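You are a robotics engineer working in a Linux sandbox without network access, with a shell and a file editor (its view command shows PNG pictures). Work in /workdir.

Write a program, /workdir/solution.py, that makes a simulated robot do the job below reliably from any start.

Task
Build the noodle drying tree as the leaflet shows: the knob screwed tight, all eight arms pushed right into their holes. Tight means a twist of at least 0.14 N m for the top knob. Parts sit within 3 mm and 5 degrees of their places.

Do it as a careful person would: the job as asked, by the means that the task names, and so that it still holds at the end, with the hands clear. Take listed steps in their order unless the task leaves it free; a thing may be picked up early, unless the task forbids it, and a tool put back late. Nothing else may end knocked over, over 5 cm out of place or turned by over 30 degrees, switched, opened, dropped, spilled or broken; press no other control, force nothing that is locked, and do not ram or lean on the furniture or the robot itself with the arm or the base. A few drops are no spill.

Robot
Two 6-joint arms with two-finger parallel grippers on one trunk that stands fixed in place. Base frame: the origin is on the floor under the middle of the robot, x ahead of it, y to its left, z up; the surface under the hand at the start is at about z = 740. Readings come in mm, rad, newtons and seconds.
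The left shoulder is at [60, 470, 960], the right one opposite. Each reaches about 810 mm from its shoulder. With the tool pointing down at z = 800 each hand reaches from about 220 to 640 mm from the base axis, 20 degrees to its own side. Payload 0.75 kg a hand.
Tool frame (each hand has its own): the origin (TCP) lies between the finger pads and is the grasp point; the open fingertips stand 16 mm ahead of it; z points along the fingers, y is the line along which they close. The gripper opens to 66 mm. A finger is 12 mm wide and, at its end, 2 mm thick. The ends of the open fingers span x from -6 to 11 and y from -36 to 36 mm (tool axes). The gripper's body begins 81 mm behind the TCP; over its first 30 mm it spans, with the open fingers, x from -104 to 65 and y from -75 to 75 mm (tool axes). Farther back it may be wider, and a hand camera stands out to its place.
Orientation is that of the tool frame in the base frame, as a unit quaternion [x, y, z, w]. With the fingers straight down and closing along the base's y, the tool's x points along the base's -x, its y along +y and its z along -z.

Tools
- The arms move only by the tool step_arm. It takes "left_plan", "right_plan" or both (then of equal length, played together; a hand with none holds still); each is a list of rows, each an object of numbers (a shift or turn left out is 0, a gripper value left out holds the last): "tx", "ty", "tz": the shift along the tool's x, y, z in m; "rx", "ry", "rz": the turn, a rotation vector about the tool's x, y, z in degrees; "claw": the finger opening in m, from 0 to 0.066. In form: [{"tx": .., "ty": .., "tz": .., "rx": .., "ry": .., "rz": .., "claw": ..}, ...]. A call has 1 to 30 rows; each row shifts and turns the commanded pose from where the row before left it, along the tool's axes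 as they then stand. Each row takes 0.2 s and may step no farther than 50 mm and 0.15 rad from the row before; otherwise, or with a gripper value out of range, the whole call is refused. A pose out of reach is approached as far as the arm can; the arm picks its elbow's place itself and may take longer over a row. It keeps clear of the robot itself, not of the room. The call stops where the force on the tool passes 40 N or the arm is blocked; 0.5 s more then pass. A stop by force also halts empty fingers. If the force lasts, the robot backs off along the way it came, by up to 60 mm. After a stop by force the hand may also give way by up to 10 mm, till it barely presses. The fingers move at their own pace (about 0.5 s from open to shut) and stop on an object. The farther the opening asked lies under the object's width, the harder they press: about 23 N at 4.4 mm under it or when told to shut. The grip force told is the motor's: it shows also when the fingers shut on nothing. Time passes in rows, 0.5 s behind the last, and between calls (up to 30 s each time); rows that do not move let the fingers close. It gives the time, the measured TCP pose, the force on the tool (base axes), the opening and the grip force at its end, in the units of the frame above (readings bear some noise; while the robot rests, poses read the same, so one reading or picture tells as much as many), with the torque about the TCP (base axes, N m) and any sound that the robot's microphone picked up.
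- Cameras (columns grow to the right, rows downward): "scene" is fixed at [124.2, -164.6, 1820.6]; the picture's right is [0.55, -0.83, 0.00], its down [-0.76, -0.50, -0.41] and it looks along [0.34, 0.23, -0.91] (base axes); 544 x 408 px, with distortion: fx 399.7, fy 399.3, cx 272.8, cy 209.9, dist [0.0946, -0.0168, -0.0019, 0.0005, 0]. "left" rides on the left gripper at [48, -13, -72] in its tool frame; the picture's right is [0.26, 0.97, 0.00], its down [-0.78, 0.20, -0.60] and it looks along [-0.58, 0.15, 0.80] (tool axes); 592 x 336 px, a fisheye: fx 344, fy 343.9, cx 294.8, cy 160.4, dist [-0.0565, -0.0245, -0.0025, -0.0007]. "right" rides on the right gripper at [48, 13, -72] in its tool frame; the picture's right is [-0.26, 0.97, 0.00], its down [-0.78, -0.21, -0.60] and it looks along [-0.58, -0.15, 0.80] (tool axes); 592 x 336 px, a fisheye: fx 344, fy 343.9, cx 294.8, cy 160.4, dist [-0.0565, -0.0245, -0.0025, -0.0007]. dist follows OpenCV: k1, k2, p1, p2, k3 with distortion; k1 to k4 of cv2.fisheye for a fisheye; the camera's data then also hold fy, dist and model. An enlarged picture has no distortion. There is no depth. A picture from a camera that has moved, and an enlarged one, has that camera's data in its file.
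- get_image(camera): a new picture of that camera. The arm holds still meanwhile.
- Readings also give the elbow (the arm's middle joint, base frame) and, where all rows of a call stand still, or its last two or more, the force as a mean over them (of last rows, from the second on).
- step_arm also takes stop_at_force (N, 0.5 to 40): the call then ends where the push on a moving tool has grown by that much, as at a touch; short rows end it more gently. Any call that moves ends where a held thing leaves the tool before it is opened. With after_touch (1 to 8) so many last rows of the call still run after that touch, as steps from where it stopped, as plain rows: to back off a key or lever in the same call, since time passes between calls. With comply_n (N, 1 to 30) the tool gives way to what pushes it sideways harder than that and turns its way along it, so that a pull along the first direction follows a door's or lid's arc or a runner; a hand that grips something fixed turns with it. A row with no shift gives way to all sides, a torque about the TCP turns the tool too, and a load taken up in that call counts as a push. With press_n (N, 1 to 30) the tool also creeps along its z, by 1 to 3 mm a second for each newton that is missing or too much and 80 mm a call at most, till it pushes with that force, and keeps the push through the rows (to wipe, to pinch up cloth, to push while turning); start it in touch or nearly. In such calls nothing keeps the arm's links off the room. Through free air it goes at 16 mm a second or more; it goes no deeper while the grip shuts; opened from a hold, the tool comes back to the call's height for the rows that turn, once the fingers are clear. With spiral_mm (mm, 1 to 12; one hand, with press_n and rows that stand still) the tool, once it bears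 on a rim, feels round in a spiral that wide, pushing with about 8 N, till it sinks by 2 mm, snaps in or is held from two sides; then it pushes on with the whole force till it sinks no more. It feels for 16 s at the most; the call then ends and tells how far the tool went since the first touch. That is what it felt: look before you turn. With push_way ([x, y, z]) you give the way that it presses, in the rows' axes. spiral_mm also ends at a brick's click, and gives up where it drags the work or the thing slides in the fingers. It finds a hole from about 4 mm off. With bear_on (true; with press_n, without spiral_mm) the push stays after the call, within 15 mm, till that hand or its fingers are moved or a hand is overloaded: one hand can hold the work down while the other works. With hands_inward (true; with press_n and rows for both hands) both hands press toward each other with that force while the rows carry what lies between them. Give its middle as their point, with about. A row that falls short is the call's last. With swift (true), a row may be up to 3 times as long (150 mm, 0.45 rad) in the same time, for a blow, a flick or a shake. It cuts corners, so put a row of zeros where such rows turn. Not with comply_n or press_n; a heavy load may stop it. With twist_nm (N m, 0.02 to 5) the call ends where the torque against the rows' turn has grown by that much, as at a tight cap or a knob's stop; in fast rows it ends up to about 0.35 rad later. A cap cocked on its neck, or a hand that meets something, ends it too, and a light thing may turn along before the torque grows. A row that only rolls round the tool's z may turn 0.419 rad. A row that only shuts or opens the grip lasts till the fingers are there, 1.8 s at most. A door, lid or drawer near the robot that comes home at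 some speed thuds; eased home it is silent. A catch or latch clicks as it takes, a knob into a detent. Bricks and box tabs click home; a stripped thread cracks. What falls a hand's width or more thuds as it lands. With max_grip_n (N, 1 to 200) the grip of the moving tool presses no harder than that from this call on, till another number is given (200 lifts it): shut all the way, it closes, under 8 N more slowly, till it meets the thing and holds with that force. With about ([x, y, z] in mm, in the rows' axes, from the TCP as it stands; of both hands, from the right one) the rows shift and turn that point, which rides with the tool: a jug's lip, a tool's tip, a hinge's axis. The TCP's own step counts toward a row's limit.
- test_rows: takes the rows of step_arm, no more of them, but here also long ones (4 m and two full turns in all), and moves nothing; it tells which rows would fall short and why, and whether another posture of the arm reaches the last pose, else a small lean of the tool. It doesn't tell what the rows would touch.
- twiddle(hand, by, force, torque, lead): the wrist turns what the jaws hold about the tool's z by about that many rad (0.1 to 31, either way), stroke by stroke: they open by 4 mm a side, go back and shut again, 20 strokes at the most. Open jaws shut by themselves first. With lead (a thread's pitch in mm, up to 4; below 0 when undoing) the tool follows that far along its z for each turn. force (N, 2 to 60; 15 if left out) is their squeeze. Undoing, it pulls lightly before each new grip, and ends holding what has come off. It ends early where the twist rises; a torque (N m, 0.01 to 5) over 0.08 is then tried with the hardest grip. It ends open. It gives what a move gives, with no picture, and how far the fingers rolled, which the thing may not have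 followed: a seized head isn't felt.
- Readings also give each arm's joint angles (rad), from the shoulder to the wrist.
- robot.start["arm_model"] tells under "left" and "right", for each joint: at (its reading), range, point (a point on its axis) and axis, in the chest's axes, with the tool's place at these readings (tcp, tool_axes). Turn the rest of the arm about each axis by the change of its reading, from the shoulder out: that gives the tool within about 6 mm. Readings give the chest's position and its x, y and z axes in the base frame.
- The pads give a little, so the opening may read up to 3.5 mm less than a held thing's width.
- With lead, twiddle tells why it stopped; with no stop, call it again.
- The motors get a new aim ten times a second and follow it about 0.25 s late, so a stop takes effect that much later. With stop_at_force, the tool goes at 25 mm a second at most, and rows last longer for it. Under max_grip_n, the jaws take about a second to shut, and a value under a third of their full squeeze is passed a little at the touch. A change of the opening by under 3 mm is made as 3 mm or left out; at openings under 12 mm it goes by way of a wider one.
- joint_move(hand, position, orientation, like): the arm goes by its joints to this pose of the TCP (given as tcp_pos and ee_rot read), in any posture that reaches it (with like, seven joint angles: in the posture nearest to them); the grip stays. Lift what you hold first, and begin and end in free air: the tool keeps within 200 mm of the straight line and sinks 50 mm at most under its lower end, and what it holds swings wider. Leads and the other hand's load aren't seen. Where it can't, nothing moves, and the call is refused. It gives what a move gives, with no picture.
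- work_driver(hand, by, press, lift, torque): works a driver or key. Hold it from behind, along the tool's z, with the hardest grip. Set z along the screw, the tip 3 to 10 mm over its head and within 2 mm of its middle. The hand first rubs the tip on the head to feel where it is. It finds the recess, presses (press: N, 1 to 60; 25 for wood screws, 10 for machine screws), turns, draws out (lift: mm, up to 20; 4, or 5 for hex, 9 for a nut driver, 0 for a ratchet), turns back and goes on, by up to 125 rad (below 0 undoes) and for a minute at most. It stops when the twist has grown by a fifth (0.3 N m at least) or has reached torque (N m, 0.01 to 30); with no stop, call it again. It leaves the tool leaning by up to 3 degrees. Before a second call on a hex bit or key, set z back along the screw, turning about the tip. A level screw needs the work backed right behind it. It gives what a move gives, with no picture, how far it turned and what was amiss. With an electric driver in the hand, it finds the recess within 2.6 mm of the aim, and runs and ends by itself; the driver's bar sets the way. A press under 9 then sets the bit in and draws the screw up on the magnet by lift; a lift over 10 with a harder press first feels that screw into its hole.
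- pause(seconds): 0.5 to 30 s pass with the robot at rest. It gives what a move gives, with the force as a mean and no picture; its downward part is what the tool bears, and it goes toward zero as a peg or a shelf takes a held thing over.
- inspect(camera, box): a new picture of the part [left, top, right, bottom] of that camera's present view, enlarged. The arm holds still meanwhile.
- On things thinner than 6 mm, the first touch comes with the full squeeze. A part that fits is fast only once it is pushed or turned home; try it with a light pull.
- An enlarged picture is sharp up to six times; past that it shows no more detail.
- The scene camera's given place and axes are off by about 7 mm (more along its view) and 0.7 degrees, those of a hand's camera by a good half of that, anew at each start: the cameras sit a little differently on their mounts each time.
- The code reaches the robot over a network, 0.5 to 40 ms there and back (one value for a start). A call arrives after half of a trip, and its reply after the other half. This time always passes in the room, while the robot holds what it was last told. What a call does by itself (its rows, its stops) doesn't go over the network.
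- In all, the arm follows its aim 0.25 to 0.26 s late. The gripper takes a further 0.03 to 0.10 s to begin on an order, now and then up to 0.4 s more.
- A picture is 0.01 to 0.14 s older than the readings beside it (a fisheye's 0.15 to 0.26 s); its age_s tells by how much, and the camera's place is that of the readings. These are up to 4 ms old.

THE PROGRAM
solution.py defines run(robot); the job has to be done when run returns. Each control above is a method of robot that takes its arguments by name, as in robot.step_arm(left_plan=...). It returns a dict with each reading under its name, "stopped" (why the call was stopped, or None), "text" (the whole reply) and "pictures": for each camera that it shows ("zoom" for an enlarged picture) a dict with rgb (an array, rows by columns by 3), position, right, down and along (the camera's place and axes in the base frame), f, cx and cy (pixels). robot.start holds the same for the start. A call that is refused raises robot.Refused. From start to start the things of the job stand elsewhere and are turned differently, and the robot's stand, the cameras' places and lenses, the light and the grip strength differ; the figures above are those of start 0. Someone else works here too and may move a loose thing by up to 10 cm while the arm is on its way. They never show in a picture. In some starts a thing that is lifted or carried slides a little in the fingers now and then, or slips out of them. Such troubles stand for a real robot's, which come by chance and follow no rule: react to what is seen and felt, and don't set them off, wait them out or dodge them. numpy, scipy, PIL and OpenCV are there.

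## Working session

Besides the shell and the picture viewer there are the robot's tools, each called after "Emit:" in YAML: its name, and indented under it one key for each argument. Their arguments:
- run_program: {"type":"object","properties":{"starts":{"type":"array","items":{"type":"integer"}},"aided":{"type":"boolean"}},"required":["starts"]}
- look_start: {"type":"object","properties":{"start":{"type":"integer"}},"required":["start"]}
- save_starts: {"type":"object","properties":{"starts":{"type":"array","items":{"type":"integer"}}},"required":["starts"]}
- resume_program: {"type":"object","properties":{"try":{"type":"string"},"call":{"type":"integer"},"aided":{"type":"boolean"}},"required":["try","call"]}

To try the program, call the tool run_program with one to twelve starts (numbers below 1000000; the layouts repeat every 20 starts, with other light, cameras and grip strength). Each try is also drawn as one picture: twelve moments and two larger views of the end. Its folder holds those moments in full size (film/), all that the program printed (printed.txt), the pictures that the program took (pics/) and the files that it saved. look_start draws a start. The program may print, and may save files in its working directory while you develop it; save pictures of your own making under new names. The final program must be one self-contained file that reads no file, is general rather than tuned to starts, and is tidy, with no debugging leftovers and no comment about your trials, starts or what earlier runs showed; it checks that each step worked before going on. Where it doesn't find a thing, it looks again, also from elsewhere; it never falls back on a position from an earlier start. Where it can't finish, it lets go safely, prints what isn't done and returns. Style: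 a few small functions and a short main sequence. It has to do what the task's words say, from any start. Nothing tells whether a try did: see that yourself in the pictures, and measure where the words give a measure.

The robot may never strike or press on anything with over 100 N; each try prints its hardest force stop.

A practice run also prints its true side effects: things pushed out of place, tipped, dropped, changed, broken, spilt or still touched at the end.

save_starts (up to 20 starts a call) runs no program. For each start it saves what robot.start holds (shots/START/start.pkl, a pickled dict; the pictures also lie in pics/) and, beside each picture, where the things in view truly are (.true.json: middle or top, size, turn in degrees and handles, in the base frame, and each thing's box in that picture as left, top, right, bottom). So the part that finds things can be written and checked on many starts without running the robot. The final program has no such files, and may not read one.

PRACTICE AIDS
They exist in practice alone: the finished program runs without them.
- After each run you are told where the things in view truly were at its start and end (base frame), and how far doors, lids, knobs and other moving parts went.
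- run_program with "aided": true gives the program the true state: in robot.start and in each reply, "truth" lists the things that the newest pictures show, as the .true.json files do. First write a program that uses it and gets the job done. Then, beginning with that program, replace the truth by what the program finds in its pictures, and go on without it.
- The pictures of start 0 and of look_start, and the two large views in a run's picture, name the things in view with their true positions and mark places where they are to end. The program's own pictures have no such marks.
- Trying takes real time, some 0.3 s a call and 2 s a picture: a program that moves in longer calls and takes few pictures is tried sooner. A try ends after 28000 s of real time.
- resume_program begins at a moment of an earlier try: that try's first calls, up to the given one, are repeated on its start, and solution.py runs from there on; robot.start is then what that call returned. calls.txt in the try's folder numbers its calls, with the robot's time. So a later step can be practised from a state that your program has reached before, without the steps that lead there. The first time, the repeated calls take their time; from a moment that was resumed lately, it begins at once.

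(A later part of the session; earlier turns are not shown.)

```bash
cd /workdir; ls; ls src dev; wc -l src/*
```

```text
bak
dev
pics
runs
shots
solution.py
src
start0
dev:
a0.py
build.sh
cal1.py
cal2.py
creep.py
d1.py
design.py
dry.py
e1.py
e2.py
e3.py
e4.py
guard.py
hooks.py
lg.sh
lib.py
lib0.py
mont.py
r1.py
res.sh
sub.py
t1.py
t2.py
t3.py
t4.py
t5.py
t6.py
t7.py
v0.py
x1.py
x10.py
x11.py
x12.py
x13.py
x14.py
x2.py
x20.py
x21.py
x22.py
x3.py
x4.py
x5.py
x6.py
x7.py
x7lib.py
x8.py
x9.py
xlib.py
y1.py
z1.py
z2.py

src:
10_geometry.py
20_parts.py
30_vision.py
40_arm.py
50_workshop.py
55_search.py
57_survey.py
60_handle.py
70_build.py
  246 src/10_geometry.py
  110 src/20_parts.py
  189 src/30_vision.py
  210 src/40_arm.py
  227 src/50_workshop.py
  209 src/55_search.py
   78 src/57_survey.py
  249 src/60_handle.py
  357 src/70_build.py
 1875 total
```

```bash
cd /workdir; cat src/10_geometry.py src/20_parts.py src/30_vision.py
```

```text
"""Builds the noodle drying tree with two arms.

The parts are found by fitting their outlines to the edges in the pictures. The arms
are calibrated on the same outlines. One hand then places each part while the other
hand's camera watches. Units: mm, rad and N, unless a name says degrees.
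"""
import heapq
import itertools
from contextlib import suppress
from copy import copy
from functools import cache, cached_property

import cv2
import numpy as np
from scipy.spatial import ConvexHull
from scipy.spatial.transform import Rotation

TABLE = 740.0
UP = np.array([0.0, 0.0, 1.0])
DEG = np.pi / 180


class Trouble(Exception):
    """A step did not work out."""


class Unseen(Trouble):
    """The pictures do not show a thing where it should be."""


class Hopeless(Exception):
    """Something cannot be done, however often it is tried."""


# ---------------------------------------------------------------- poses

def turn(v):
    return cv2.Rodrigues(np.asarray(v, float))[0]


def turn_of(R):
    return Rotation.from_matrix(R).as_rotvec()


def yawed(angle):
    return turn([0, 0, angle])


def pose(p=(0, 0, 0), R=None):
    T = np.eye(4)
    T[:3, 3] = p
    if R is not None:
        T[:3, :3] = R
    return T


def twist(x):
    return pose(x[:3], turn(x[3:6]))


def nudged(T, x):
    """T shifted by x[:3] and turned about its origin by x[3:], in base axes."""
    return pose(T[:3, 3] + x[:3], turn(x[3:6]) @ T[:3, :3])


def slid(T, x):
    """T shifted by x[:2] in the level and turned about the vertical by x[2]."""
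    return nudged(T, [x[0], x[1], 0, 0, 0, x[2]])


def lifted(T, height):
    return pose(height * UP) @ T


def gap_to(A, B):
    return np.r_[B[:3, 3] - A[:3, 3], turn_of(B[:3, :3] @ A[:3, :3].T)]


def inv(T):
    return pose(-T[:3, :3].T @ T[:3, 3], T[:3, :3].T)


def apply(T, points):
    return np.asarray(points, float) @ T[:3, :3].T + T[:3, 3]


def norm(v):
    return np.linalg.norm(v, axis=-1)


def unit(v):
    return v / np.linalg.norm(v, axis=-1, keepdims=True)


def bearing(v):
    return np.arctan2(v[1], v[0])


def wrap(angle, period=2 * np.pi):
    return (angle + period / 2) % period - period / 2


def pointing(azimuth, lean):
    """Tool axes with level jaws: fingers down, then raised by lean toward azimuth."""
    return yawed(azimuth) @ turn([0, np.pi - lean, 0])


def around(point, radius):
    return point + radius * np.r_[np.eye(3), -np.eye(3)]


def backed(T, distance):
    return T @ pose([0, 0, -distance])


def level_span(a, b):
    return norm((a - b)[..., :2])


def aligning(a, b):
    """The least turn that takes direction a to direction b."""
    axis = np.cross(a, b)
    return turn(axis / (norm(axis) + 1e-12) * np.arctan2(norm(axis), a @ b))


# ---------------------------------------------------------------- shapes

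class Solid:
    """A convex body, as bounding planes and as points on its surface."""

    def __init__(self, corners):
        self.corners = np.array(corners, float)
        self.hull = ConvexHull(self.corners)
        self.planes = np.unique(self.hull.equations.round(4), axis=0)
        self.middle = self.corners.mean(0)
        self.radius = norm(self.corners - self.middle).max()

    @cached_property
    def skin(self):
        points, step = [], max(5.0, self.radius / 12)
        for a, b, c in self.corners[self.hull.simplices]:
            n = int(max(norm(a - b), norm(b - c), norm(c - a)) / step) + 1
            points += [a + (b - a) * i / n + (c - a) * j / n for i in range(n + 1) for j in range(n + 1 - i)]
        points = np.vstack([self.corners, points])
        return points[np.unique(np.round(points / step), axis=0, return_index=True)[1]]

    def heights(self, points):
        return points @ self.planes[:, :3].T + self.planes[:, 3]

    def hides(self, eye, points):
        ways, middle = unit(points - eye), self.middle - eye
        if not len(points) or middle @ middle - np.max(ways @ middle, initial=0) ** 2 > self.radius ** 2:
            return np.zeros(len(points), bool)
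        a, b = self.heights(points) + 0.1, self.heights(eye) + 0.1
        cut = a / (a - b + 1e-12)
        enters = np.where(a > 0, np.where(b > 0, 2, cut), 0).max(1)
        return enters < np.where((a <= 0) & (b > 0), cut, 1).min(1)


class Shape:
    """Straight edges, rings and round walls that show in pictures, and solids that hide them."""

    def __init__(self, lines=(), rings=(), walls=(), solids=()):
        self.lines, self.rings, self.walls, self.solids = list(lines), list(rings), list(walls), list(solids)

    def __add__(self, other):
        return Shape(self.lines + other.lines, self.rings + other.rings,
                     self.walls + other.walls, self.solids + other.solids)

    def bulk(self):
        return Shape(solids=self.solids)

    @cached_property
    def corners(self):
        return np.vstack([solid.corners for solid in self.solids])

    @cached_property
    def skin(self):
        return np.vstack([solid.skin for solid in self.solids])

    def outline(self, eye, step):
        """Points on the edges as seen from eye, and the edges' directions there."""
        lines, limbs = list(self.lines), []
        for z0, r0, z1, r1 in self.walls:
            cosine = (r0 - (r0 - r1) / (z1 - z0) * (eye[2] - z0)) / (norm(eye[:2]) + 1e-9)
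            limb = np.arccos(np.clip(cosine, -1, 1))
            if limbs and limbs[-1][0] == (z0, r0) and abs(limb - limbs[-1][1]) > 0.01:
                arc = np.linspace(limbs[-1][1], limb, int(abs(limb - limbs[-1][1]) * 8) + 2)
                spans = [[(a, z0, r0), (b, z0, r0)] for a, b in zip(arc, arc[1:])]
            else:
                spans = []
            spans += [[(limb, z0, r0), (limb, z1, r1)]] * int(abs(cosine) < 1)
            lines += [[yawed(bearing(eye) + side * a) @ [r, 0, z] for a, z, r in span] for span in spans for side in (1, -1)]
            limbs.append(((z1, r1), limb))
        points, ways = [np.zeros((0, 3))], [np.zeros((0, 3))]
        for a, b in np.reshape(np.array(lines, float), (-1, 2, 3)):
            n = int(np.clip(norm(b - a) / step, 1, 250))
            points.append(a + (b - a) * (np.arange(n)[:, None] + 0.5) / n)
            ways.append(np.tile(unit(b - a), (n, 1)))
        for T, r in self.rings:
            a = np.linspace(0, 2 * np.pi, int(np.clip(2 * np.pi * r / step, 10, 250)), endpoint=False)
            points.append(apply(T, np.c_[r * np.cos(a), r * np.sin(a), 0 * a]))
            ways.append(np.c_[-np.sin(a), np.cos(a), 0 * a] @ T[:3, :3].T)
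        return np.vstack(points), np.vstack(ways)

    def distance(self, points):
        """How near the points come to the solids; below zero inside, never overrated."""
        least = 40.0
        for solid in self.solids:
            away = points - solid.middle
            near = points[np.einsum('ij,ij->i', away, away) < (solid.radius + max(least, 0)) ** 2]
            if len(near):
                least = min(least, solid.heights(near).max(1).min())
        return least


def box(xs, ys, zs):
    return Shape(solids=[Solid(list(itertools.product(xs, ys, zs)))])


def frame(width, depth, z):
    corners = np.array([[1, 1, 1], [-1, 1, 1], [-1, -1, 1], [1, -1, 1]]) * [width / 2, depth / 2, z]
    return Shape([(corners[i - 1], corners[i]) for i in range(4)])


def block(width, depth, z0, z1):
    low, high = frame(width, depth, z0), frame(width, depth, z1)
    uprights = Shape([(a[0], b[0]) for a, b in zip(low.lines, high.lines)])
    return low + high + uprights + box((-width / 2, width / 2), (-depth / 2, depth / 2), (z0, z1))


def rings(*levels):
    return Shape(rings=[(pose([0, 0, z]), r) for z, r in levels])


def turned(*profile):
    """A round body from its (z, radius) profile, without rims."""
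    a = np.linspace(0, 2 * np.pi, 32, endpoint=False)
    corners = np.vstack([np.c_[r * np.cos(a), r * np.sin(a), z + 0 * a] for z, r in profile])
    return Shape(walls=[p + q for p, q in zip(profile, profile[1:])], solids=[Solid(corners)])


def drum(height, radius):
    profile = (-height / 2, radius), (height / 2, radius)
    return turned(*profile) + rings(*profile)


# ---------------------------------------------------------------- the parts and the hand

def hole_pose(angle):
    """A side hole's mouth in its hub's frame, z pointing out."""
    return pose(R=yawed(angle)) @ pose([30, 0, 0], turn([0, np.pi / 2, 0]))


def hub(first_hole):
    holes = [(backed(hole_pose(first_hole + k * np.pi / 2), 0.05), 5.7) for k in range(4)]
    return drum(24, 30) + frame(14.4, 14.4, 12) + frame(14.4, 14.4, -12) + Shape(rings=holes)


def sleeve(height):
    return drum(height, 16) + rings((height / 2, 11), (-height / 2, 11))


FIRST_HOLE = {'dark hub': 0.0, 'red hub': np.pi / 4}
KNOB_PROFILE = (-14.5, 9.8), (-3.5, 15.0), (7.5, 15.0), (14.5, 9.0)
SHAPES = {
    'parts board': block(260, 290, -4, 4),
    'dowel board': block(200, 290, -4, 4),
    'base': block(150, 150, -8, 16) + block(146, 146, -16, -8).bulk() + frame(15.8, 15.8, 16),
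    'post': block(14, 14, -114.5, 98.5) + turned((98.5, 2.8), (114, 2.8)),
    'long sleeve': sleeve(100),
    'dark hub': hub(FIRST_HOLE['dark hub']),
    'short sleeve': sleeve(40),
    'red hub': hub(FIRST_HOLE['red hub']),
    'washer': drum(9, 20) + rings((4.5, 3.3), (-4.5, 3.3)),
    'knob': turned(*KNOB_PROFILE) + rings(*KNOB_PROFILE, (-14.5, 3.3)),
    'dowel': turned((-70, 3.2), (-67.7, 4.5), (67.7, 4.5), (70, 3.2)) + rings((-70, 3.2), (70, 3.2)),
}
DOWEL_END = turned((60, 4.5), (67.7, 4.5), (70, 3.2)) + rings((70, 3.2))
# The post's two cradles and the dowels' two rails stand on their boards.
SHAPES['parts board'] += box((-70, -60), (103, 127), (4, 18)) + box((60, 70), (103, 127), (4, 18))
SHAPES['dowel board'] += box((-49, -41), (-133, 133), (4, 19)) + box((41, 49), (-133, 133), (4, 19))


def half_length(kind):
    return -SHAPES[kind].corners[:, 2].min()


def finger(side):
    """One finger, y counted from its pad."""
    levels = (16, -1, 10, 2), (-36, -24, 29, 22), (-50, -32, 33, 25), (-58, -28, 28, 25), (-75, -23, 23, 25)
    return Shape(solids=[Solid([(x, side * y, z) for z, x0, x1, thick in levels for x in (x0, x1) for y in (0, thick)])])


def finger_edges(side):
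    edges = [(-1.5, 0, 14.8), (-20.5, 5.3, -39.2)], [(-1.5, 0, 14.8), (9.5, 0, 14.8)], [(9.5, 2, 14.8), (15.6, 15.9, -16.9)]
    return Shape([np.array(edge) * [1, side, 1] for edge in edges])


FINGERS = {side: finger(side) for side in (1, -1)}
FINGER_EDGES = {side: finger_edges(side) for side in (1, -1)}
PALM = {side: box((-27, 27), (-76, 76), (-106, -73)) + box((-38, 30), (-32, 32), (-230, -100))
        + box((-104, -42), (-24, 24), (-135, -86)) + box((42, 66), lens_housing, (-88, -66))
        for side, lens_housing in (('left', (-27, -3)), ('right', (3, 27)))}
FOREARM_SHAPE = box((-320, 25), (-35, 35), (-30, 30))


class Thing:
    """A part or board. T is its pose in the base frame, z along its axis; it rides on its carrier.

    One that is not sure has been seen from afar only; one that has entered is started in its seat.
    """

    def __init__(self, kind, T, sure=True):
        self.kind, self.shape, self.carrier, self.place = kind, SHAPES[kind], None, T
        self.sure, self.entered = sure, False

    @property
    def corners(self):
        return apply(self.T, self.shape.corners)

    @property
    def T(self):
        return self.carrier.T @ self.place if self.carrier else self.place

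    @T.setter
    def T(self, T):
        place = inv(self.carrier.T) @ T if self.carrier else T
        self.place = pose(place[:3, 3], turn(turn_of(place[:3, :3])))

    @property
    def at(self):
        return self.T[:3, 3]

    @property
    def axis(self):
        return self.T[:3, 2]

    @property
    def pivot(self):
        """The point in its own frame that it tips about: a seated part's foot, else the middle."""
        return pose([0, 0, -half_length(self.kind) * isinstance(self.carrier, Thing)])

    def ride_on(self, carrier):
        T = self.T
        self.carrier = carrier
        self.T = T

    def level_out(self, within=np.pi):
        """Take the axis to be upright or level, if it is that nearly so."""
        exact = unit(self.axis * (UP if abs(self.axis[2]) > 0.7 else 1 - UP))
        if exact @ self.axis > np.cos(within):
            self.T = pose(self.at, aligning(self.axis, exact) @ self.T[:3, :3])

    def rides_on(self, carrier):
        return self.carrier is carrier or (isinstance(self.carrier, Thing) and self.carrier.rides_on(carrier))

# ---------------------------------------------------------------- pictures

RED, GREEN, BLUE = range(3)
LAB_WEIGHTS = np.float32([1, 1.5, 1.5])
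# Bevels and glare shift whole edges, so an outline is placed no better than this, however many points it has.
EDGE_BIAS = 0.1


class Lens:
    def __init__(self, picture):
        self.size = np.array(picture['rgb'].shape[1::-1])
        self.f = np.array([picture['f'], picture.get('fy', picture['f'])])
        self.c = np.array([picture['cx'], picture['cy']])
        self.model, self.dist = picture.get('model'), picture.get('dist')
        axes = np.column_stack([picture['right'], picture['down'], picture['along']])
        self.told = pose(picture['position'], Rotation.from_matrix(axes).as_matrix())

    def pixels(self, points):
        """Where points given in the camera's frame show."""
        x = points[..., :2] / np.maximum(points[..., 2:], 1e-3)
        r2, k = np.sum(x * x, -1, keepdims=True) + 1e-12, self.dist
        if self.model == 'fisheye':
            t = np.minimum(np.arctan(np.sqrt(r2)), 1.25)
            x = x * t * np.polyval([k[3], k[2], k[1], k[0], 1], t * t) / np.sqrt(r2)
        return x * self.f + self.c

    def shows(self, pixels, margin=3):
        return np.all((pixels > margin) & (pixels < self.size - 1 - margin), -1)

    def window(self, points):
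        """The box to enlarge for a look at points given in the camera's frame."""
        pixels = self.pixels(points)
        low, high = pixels.min(0), pixels.max(0)
        half = max((high - low).max() / 2, self.size[0] / 12)
        middle = np.clip((low + high) / 2, 12, self.size - 12)
        return [int(v) for v in np.r_[np.maximum(middle - half, 0), np.minimum(middle + half, self.size)]]


class View(Lens):
    """A picture; T is the best guess of its camera's pose, screens are the robot's parts in it."""

    def __init__(self, picture, T=None, screens=()):
        super().__init__(picture)
        self.picture, self.screens = picture, list(screens)
        self.T = self.told if T is None else T

    @cached_property
    def lab(self):
        lab = cv2.cvtColor(self.picture['rgb'].astype(np.float32) / 255, cv2.COLOR_RGB2Lab)
        return cv2.GaussianBlur(lab * LAB_WEIGHTS, (0, 0), 0.8)

    def shrunk(self, factor, hidden=()):
        """A coarser copy, with the shapes at the hidden poses (base frame) as further screens."""
        size = np.round(self.size / (factor if factor > 1.2 else 1)).astype(int)
        f, c = self.f * size / self.size, (self.c + 0.5) * size / self.size - 0.5
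        rgb = cv2.resize(self.picture['rgb'], size, interpolation=cv2.INTER_AREA)
        return View(dict(self.picture, rgb=rgb, f=f[0], fy=f[1], cx=c[0], cy=c[1]), self.T,
                    self.screens + [(shape, inv(self.T) @ T) for shape, T in hidden])

    def pixels_of(self, points):
        return self.pixels(apply(inv(self.T), points))

    @cached_property
    def clear(self):
        """1 where no screen blocks the view, else 0."""
        clear = np.pad(np.ones(self.size[::-1] - 4, np.float32), 2)
        for shape, M in self.screens:
            for solid in shape.solids:
                points = apply(M, solid.skin)
                pixels = self.pixels(points[points[:, 2] > 15])
                if len(pixels):
                    cv2.fillConvexPoly(clear, cv2.convexHull(np.int32(pixels)), 0)
        return clear

    def outline(self, shape, M, others=(), step=4.0):
        """The visible edge points of a shape at M (camera frame), their pixels and normals."""
        eye = inv(M)[:3, 3]
        points, ways = shape.outline(eye, step * max(norm(eye), 70) / self.f[0])
        seen = apply(M, points)
        keep = (seen[:, 2] > 15) & self.shows(self.pixels(seen))
        for other, N in [(shape, M), *others, *(self.screens if shape.solids else ())]:
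            if other.solids and keep.any():
                N = inv(N)
                for solid in other.solids:
                    keep[keep] = ~solid.hides(N[:3, 3], apply(N, seen[keep]))
        pixels = self.pixels(seen[keep])
        along = unit(self.pixels(seen[keep] + 0.1 * ways[keep] @ M[:3, :3].T) - pixels + 1e-9)
        return points[keep], pixels, along[:, ::-1] * [1, -1]

    def edges_near(self, pixels, normals, reach):
        """The four strongest edges across each outline point: their offsets and how sure they are."""
        steps = np.arange(-np.ceil(reach) - 2, np.ceil(reach) + 3)
        line = pixels[:, None] + normals[:, None] * steps[:, None]
        along = normals[:, None, ::-1] * [1, -1]
        profile = sum(cv2.remap(self.lab, np.float32(line + side * along), None, cv2.INTER_LINEAR,
                                borderMode=cv2.BORDER_REPLICATE) for side in (-1.5, 0, 1.5)) / 3
        slope = norm(profile[:, 2:] - profile[:, :-2]) / 2
        a, b, c = slope[:, :-2], slope[:, 1:-1], slope[:, 2:]
        peaks = np.where((b >= a) & (b > c), b, 0)
        offsets = steps[2:-2] + np.clip(0.5 * (a - c) / np.minimum(a - 2 * b + c, -1e-6), -0.5, 0.5)
        best = np.argsort(-peaks, 1)[:, :4]
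        peaks = np.take_along_axis(peaks, best, 1)
        sure = peaks ** 2 / (peaks ** 2 + 1.2 ** 2) * np.sqrt(peaks / (peaks[:, :1] + 1e-6))
        return np.take_along_axis(offsets, best, 1), sure


class Plan:
    """Views laid flat on the level z and averaged: the colours, and the edges by their direction."""

    def __init__(self, views, low, high, z, grain, hidden=()):
        x, y = np.meshgrid(np.arange(low[0], high[0], grain), np.arange(low[1], high[1], grain))
        self.grain, self.points = grain, np.stack([x, y, z + 0 * x], -1)
        self.colours, self.edges, self.cover = 0, 0, 0
        for view in views:
            view = view.shrunk(grain * view.f[0] / norm(self.points.mean((0, 1)) - view.T[:3, 3]), hidden)
            seen = apply(inv(view.T), self.points)
            pixels = np.float32(view.pixels(seen))
            lab = cv2.remap(view.lab, pixels, None, cv2.INTER_LINEAR)
            clear = cv2.erode(cv2.remap(view.clear, pixels, None, cv2.INTER_NEAREST), None) * (seen[..., 2] > 0.5 * norm(seen))
            weight = np.float32(clear * (view.T[2, 3] - z) ** 2 / norm(seen) ** 3 * 400)
            gx, gy = (cv2.Sobel(lab, cv2.CV_32F, *d) / 8 for d in ((1, 0), (0, 1)))
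            xx, xy, yy = ((a * b).sum(2) for a, b in ((gx, gx), (gx, gy), (gy, gy)))
            sure, angle = weight * (xx + yy) / (xx + yy + 6), 0.5 * np.arctan2(2 * xy, xx - yy)
            self.edges += np.array([sure * np.cos(angle - np.float32(k * np.pi / 12)) ** 12 for k in range(12)])
            self.colours += lab * weight[..., None]
            self.cover += weight
        self.colours /= self.cover[..., None] + 1e-6
        self.edges = np.array([cv2.GaussianBlur(edges / (self.cover + 0.1), (0, 0), 0.8) for edges in self.edges])

    def tint(self, more, less):
        """How much more there is of one colour channel than of another."""
        rgb = cv2.cvtColor(self.colours / LAB_WEIGHTS, cv2.COLOR_Lab2RGB) + 0.02
        return np.log(rgb[..., more] / rgb[..., less]).clip(max=1)

    def rises(self, values):
        """For 24 directions: how surely the values rise that way."""
        gx, gy = (cv2.Sobel(values, cv2.CV_32F, *d) / 8 for d in ((1, 0), (0, 1)))
        scale = cv2.erode(np.float32(self.cover > 0.05), None) / np.sqrt(gx ** 2 + gy ** 2 + 0.03 ** 2)
        return np.array([scale * (gx * np.cos(a) + gy * np.sin(a)) for a in np.arange(24) * np.pi / 12])

    def scores(self, edges, points, ways):
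        """For each place, how well the edges bear out an outline that is set down there."""
        steps = np.round(points[:, :2] / self.grain).astype(int)
        kinds = np.round(bearing(ways.T) / np.pi * 12 + 6).astype(int) % len(edges)
        rim, (rows, columns) = np.abs(steps).max(), self.cover.shape
        edges = np.pad(edges, [(0, 0), (rim, rim), (rim, rim)])
        return sum(edges[k, v:v + rows, u:u + columns] for k, (u, v) in zip(kinds, steps + rim)) / len(points)


def fit(pairs, model, spread, reaches, x=None):
    """Fit parameters x, each known beforehand to its spread, so that outlines lie on edges.

    pairs holds (view, shape), and model(x) gives each shape's pose in its view's frame.
    Returns x and, for each pair, the share of its outline that found an edge and the outline's length.
    """
    spread = np.asarray(spread, float)
    x = np.zeros(len(spread)) if x is None else np.array(x, float)
    found, count = np.zeros(len(pairs)), np.zeros(len(pairs))
    for reach in reaches:
        poses, seen = model(x), []
        for i, (view, shape) in enumerate(pairs):
            others = [(s, N) for k, ((v, s), N) in enumerate(zip(pairs, poses)) if v is view and k != i and shape.solids]
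            points, pixels, normals = view.outline(shape, poses[i], others)
            if len(points):
                seen.append((i, points, pixels, normals, *view.edges_near(pixels, normals, reach)))
        if not seen:
            break
        offsets, sure = (np.vstack([s[k] for s in seen]) for k in (4, 5))
        slopes = []
        for step in np.diag(spread) * 1e-4:
            moved = model(x + step) if step.max() > 1e-9 else poses
            slopes.append(np.concatenate([
                np.zeros(len(points)) if np.array_equal(moved[i], poses[i])
                else np.sum((pairs[i][0].pixels(apply(moved[i], points)) - pixels) * normals, 1) * 1e4
                for i, points, pixels, normals, _, _ in seen]))
        J, start = np.transpose(slopes), x
        owner = np.concatenate([np.full(len(s[1]), s[0]) for s in seen])
        count = np.bincount(owner, minlength=len(pairs))
        bias = (count * [(EDGE_BIAS * view.f[0] / max(norm(M[:3, 3]), 70)) ** 2 for (view, _), M in zip(pairs, poses)])[owner, None]
        for width in reach * np.array([0.6, 0.5, 0.4, 0.35, 0.3, 0.3]):
            miss = offsets - (J @ ((x - start) / spread))[:, None]
            likely = sure * np.exp(-0.5 * (miss / width) ** 2)
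            weight = likely / (likely.sum(1, keepdims=True) + 0.15) / (2 * width ** 2 + bias)
            x = x + spread * np.linalg.solve((J.T * weight.sum(1)) @ J + np.eye(len(x)),
                                             J.T @ (weight * miss).sum(1) - x / spread)
        found = np.bincount(owner, likely.max(1), len(pairs)) / np.maximum(count, 1)
    return x, found, count
```

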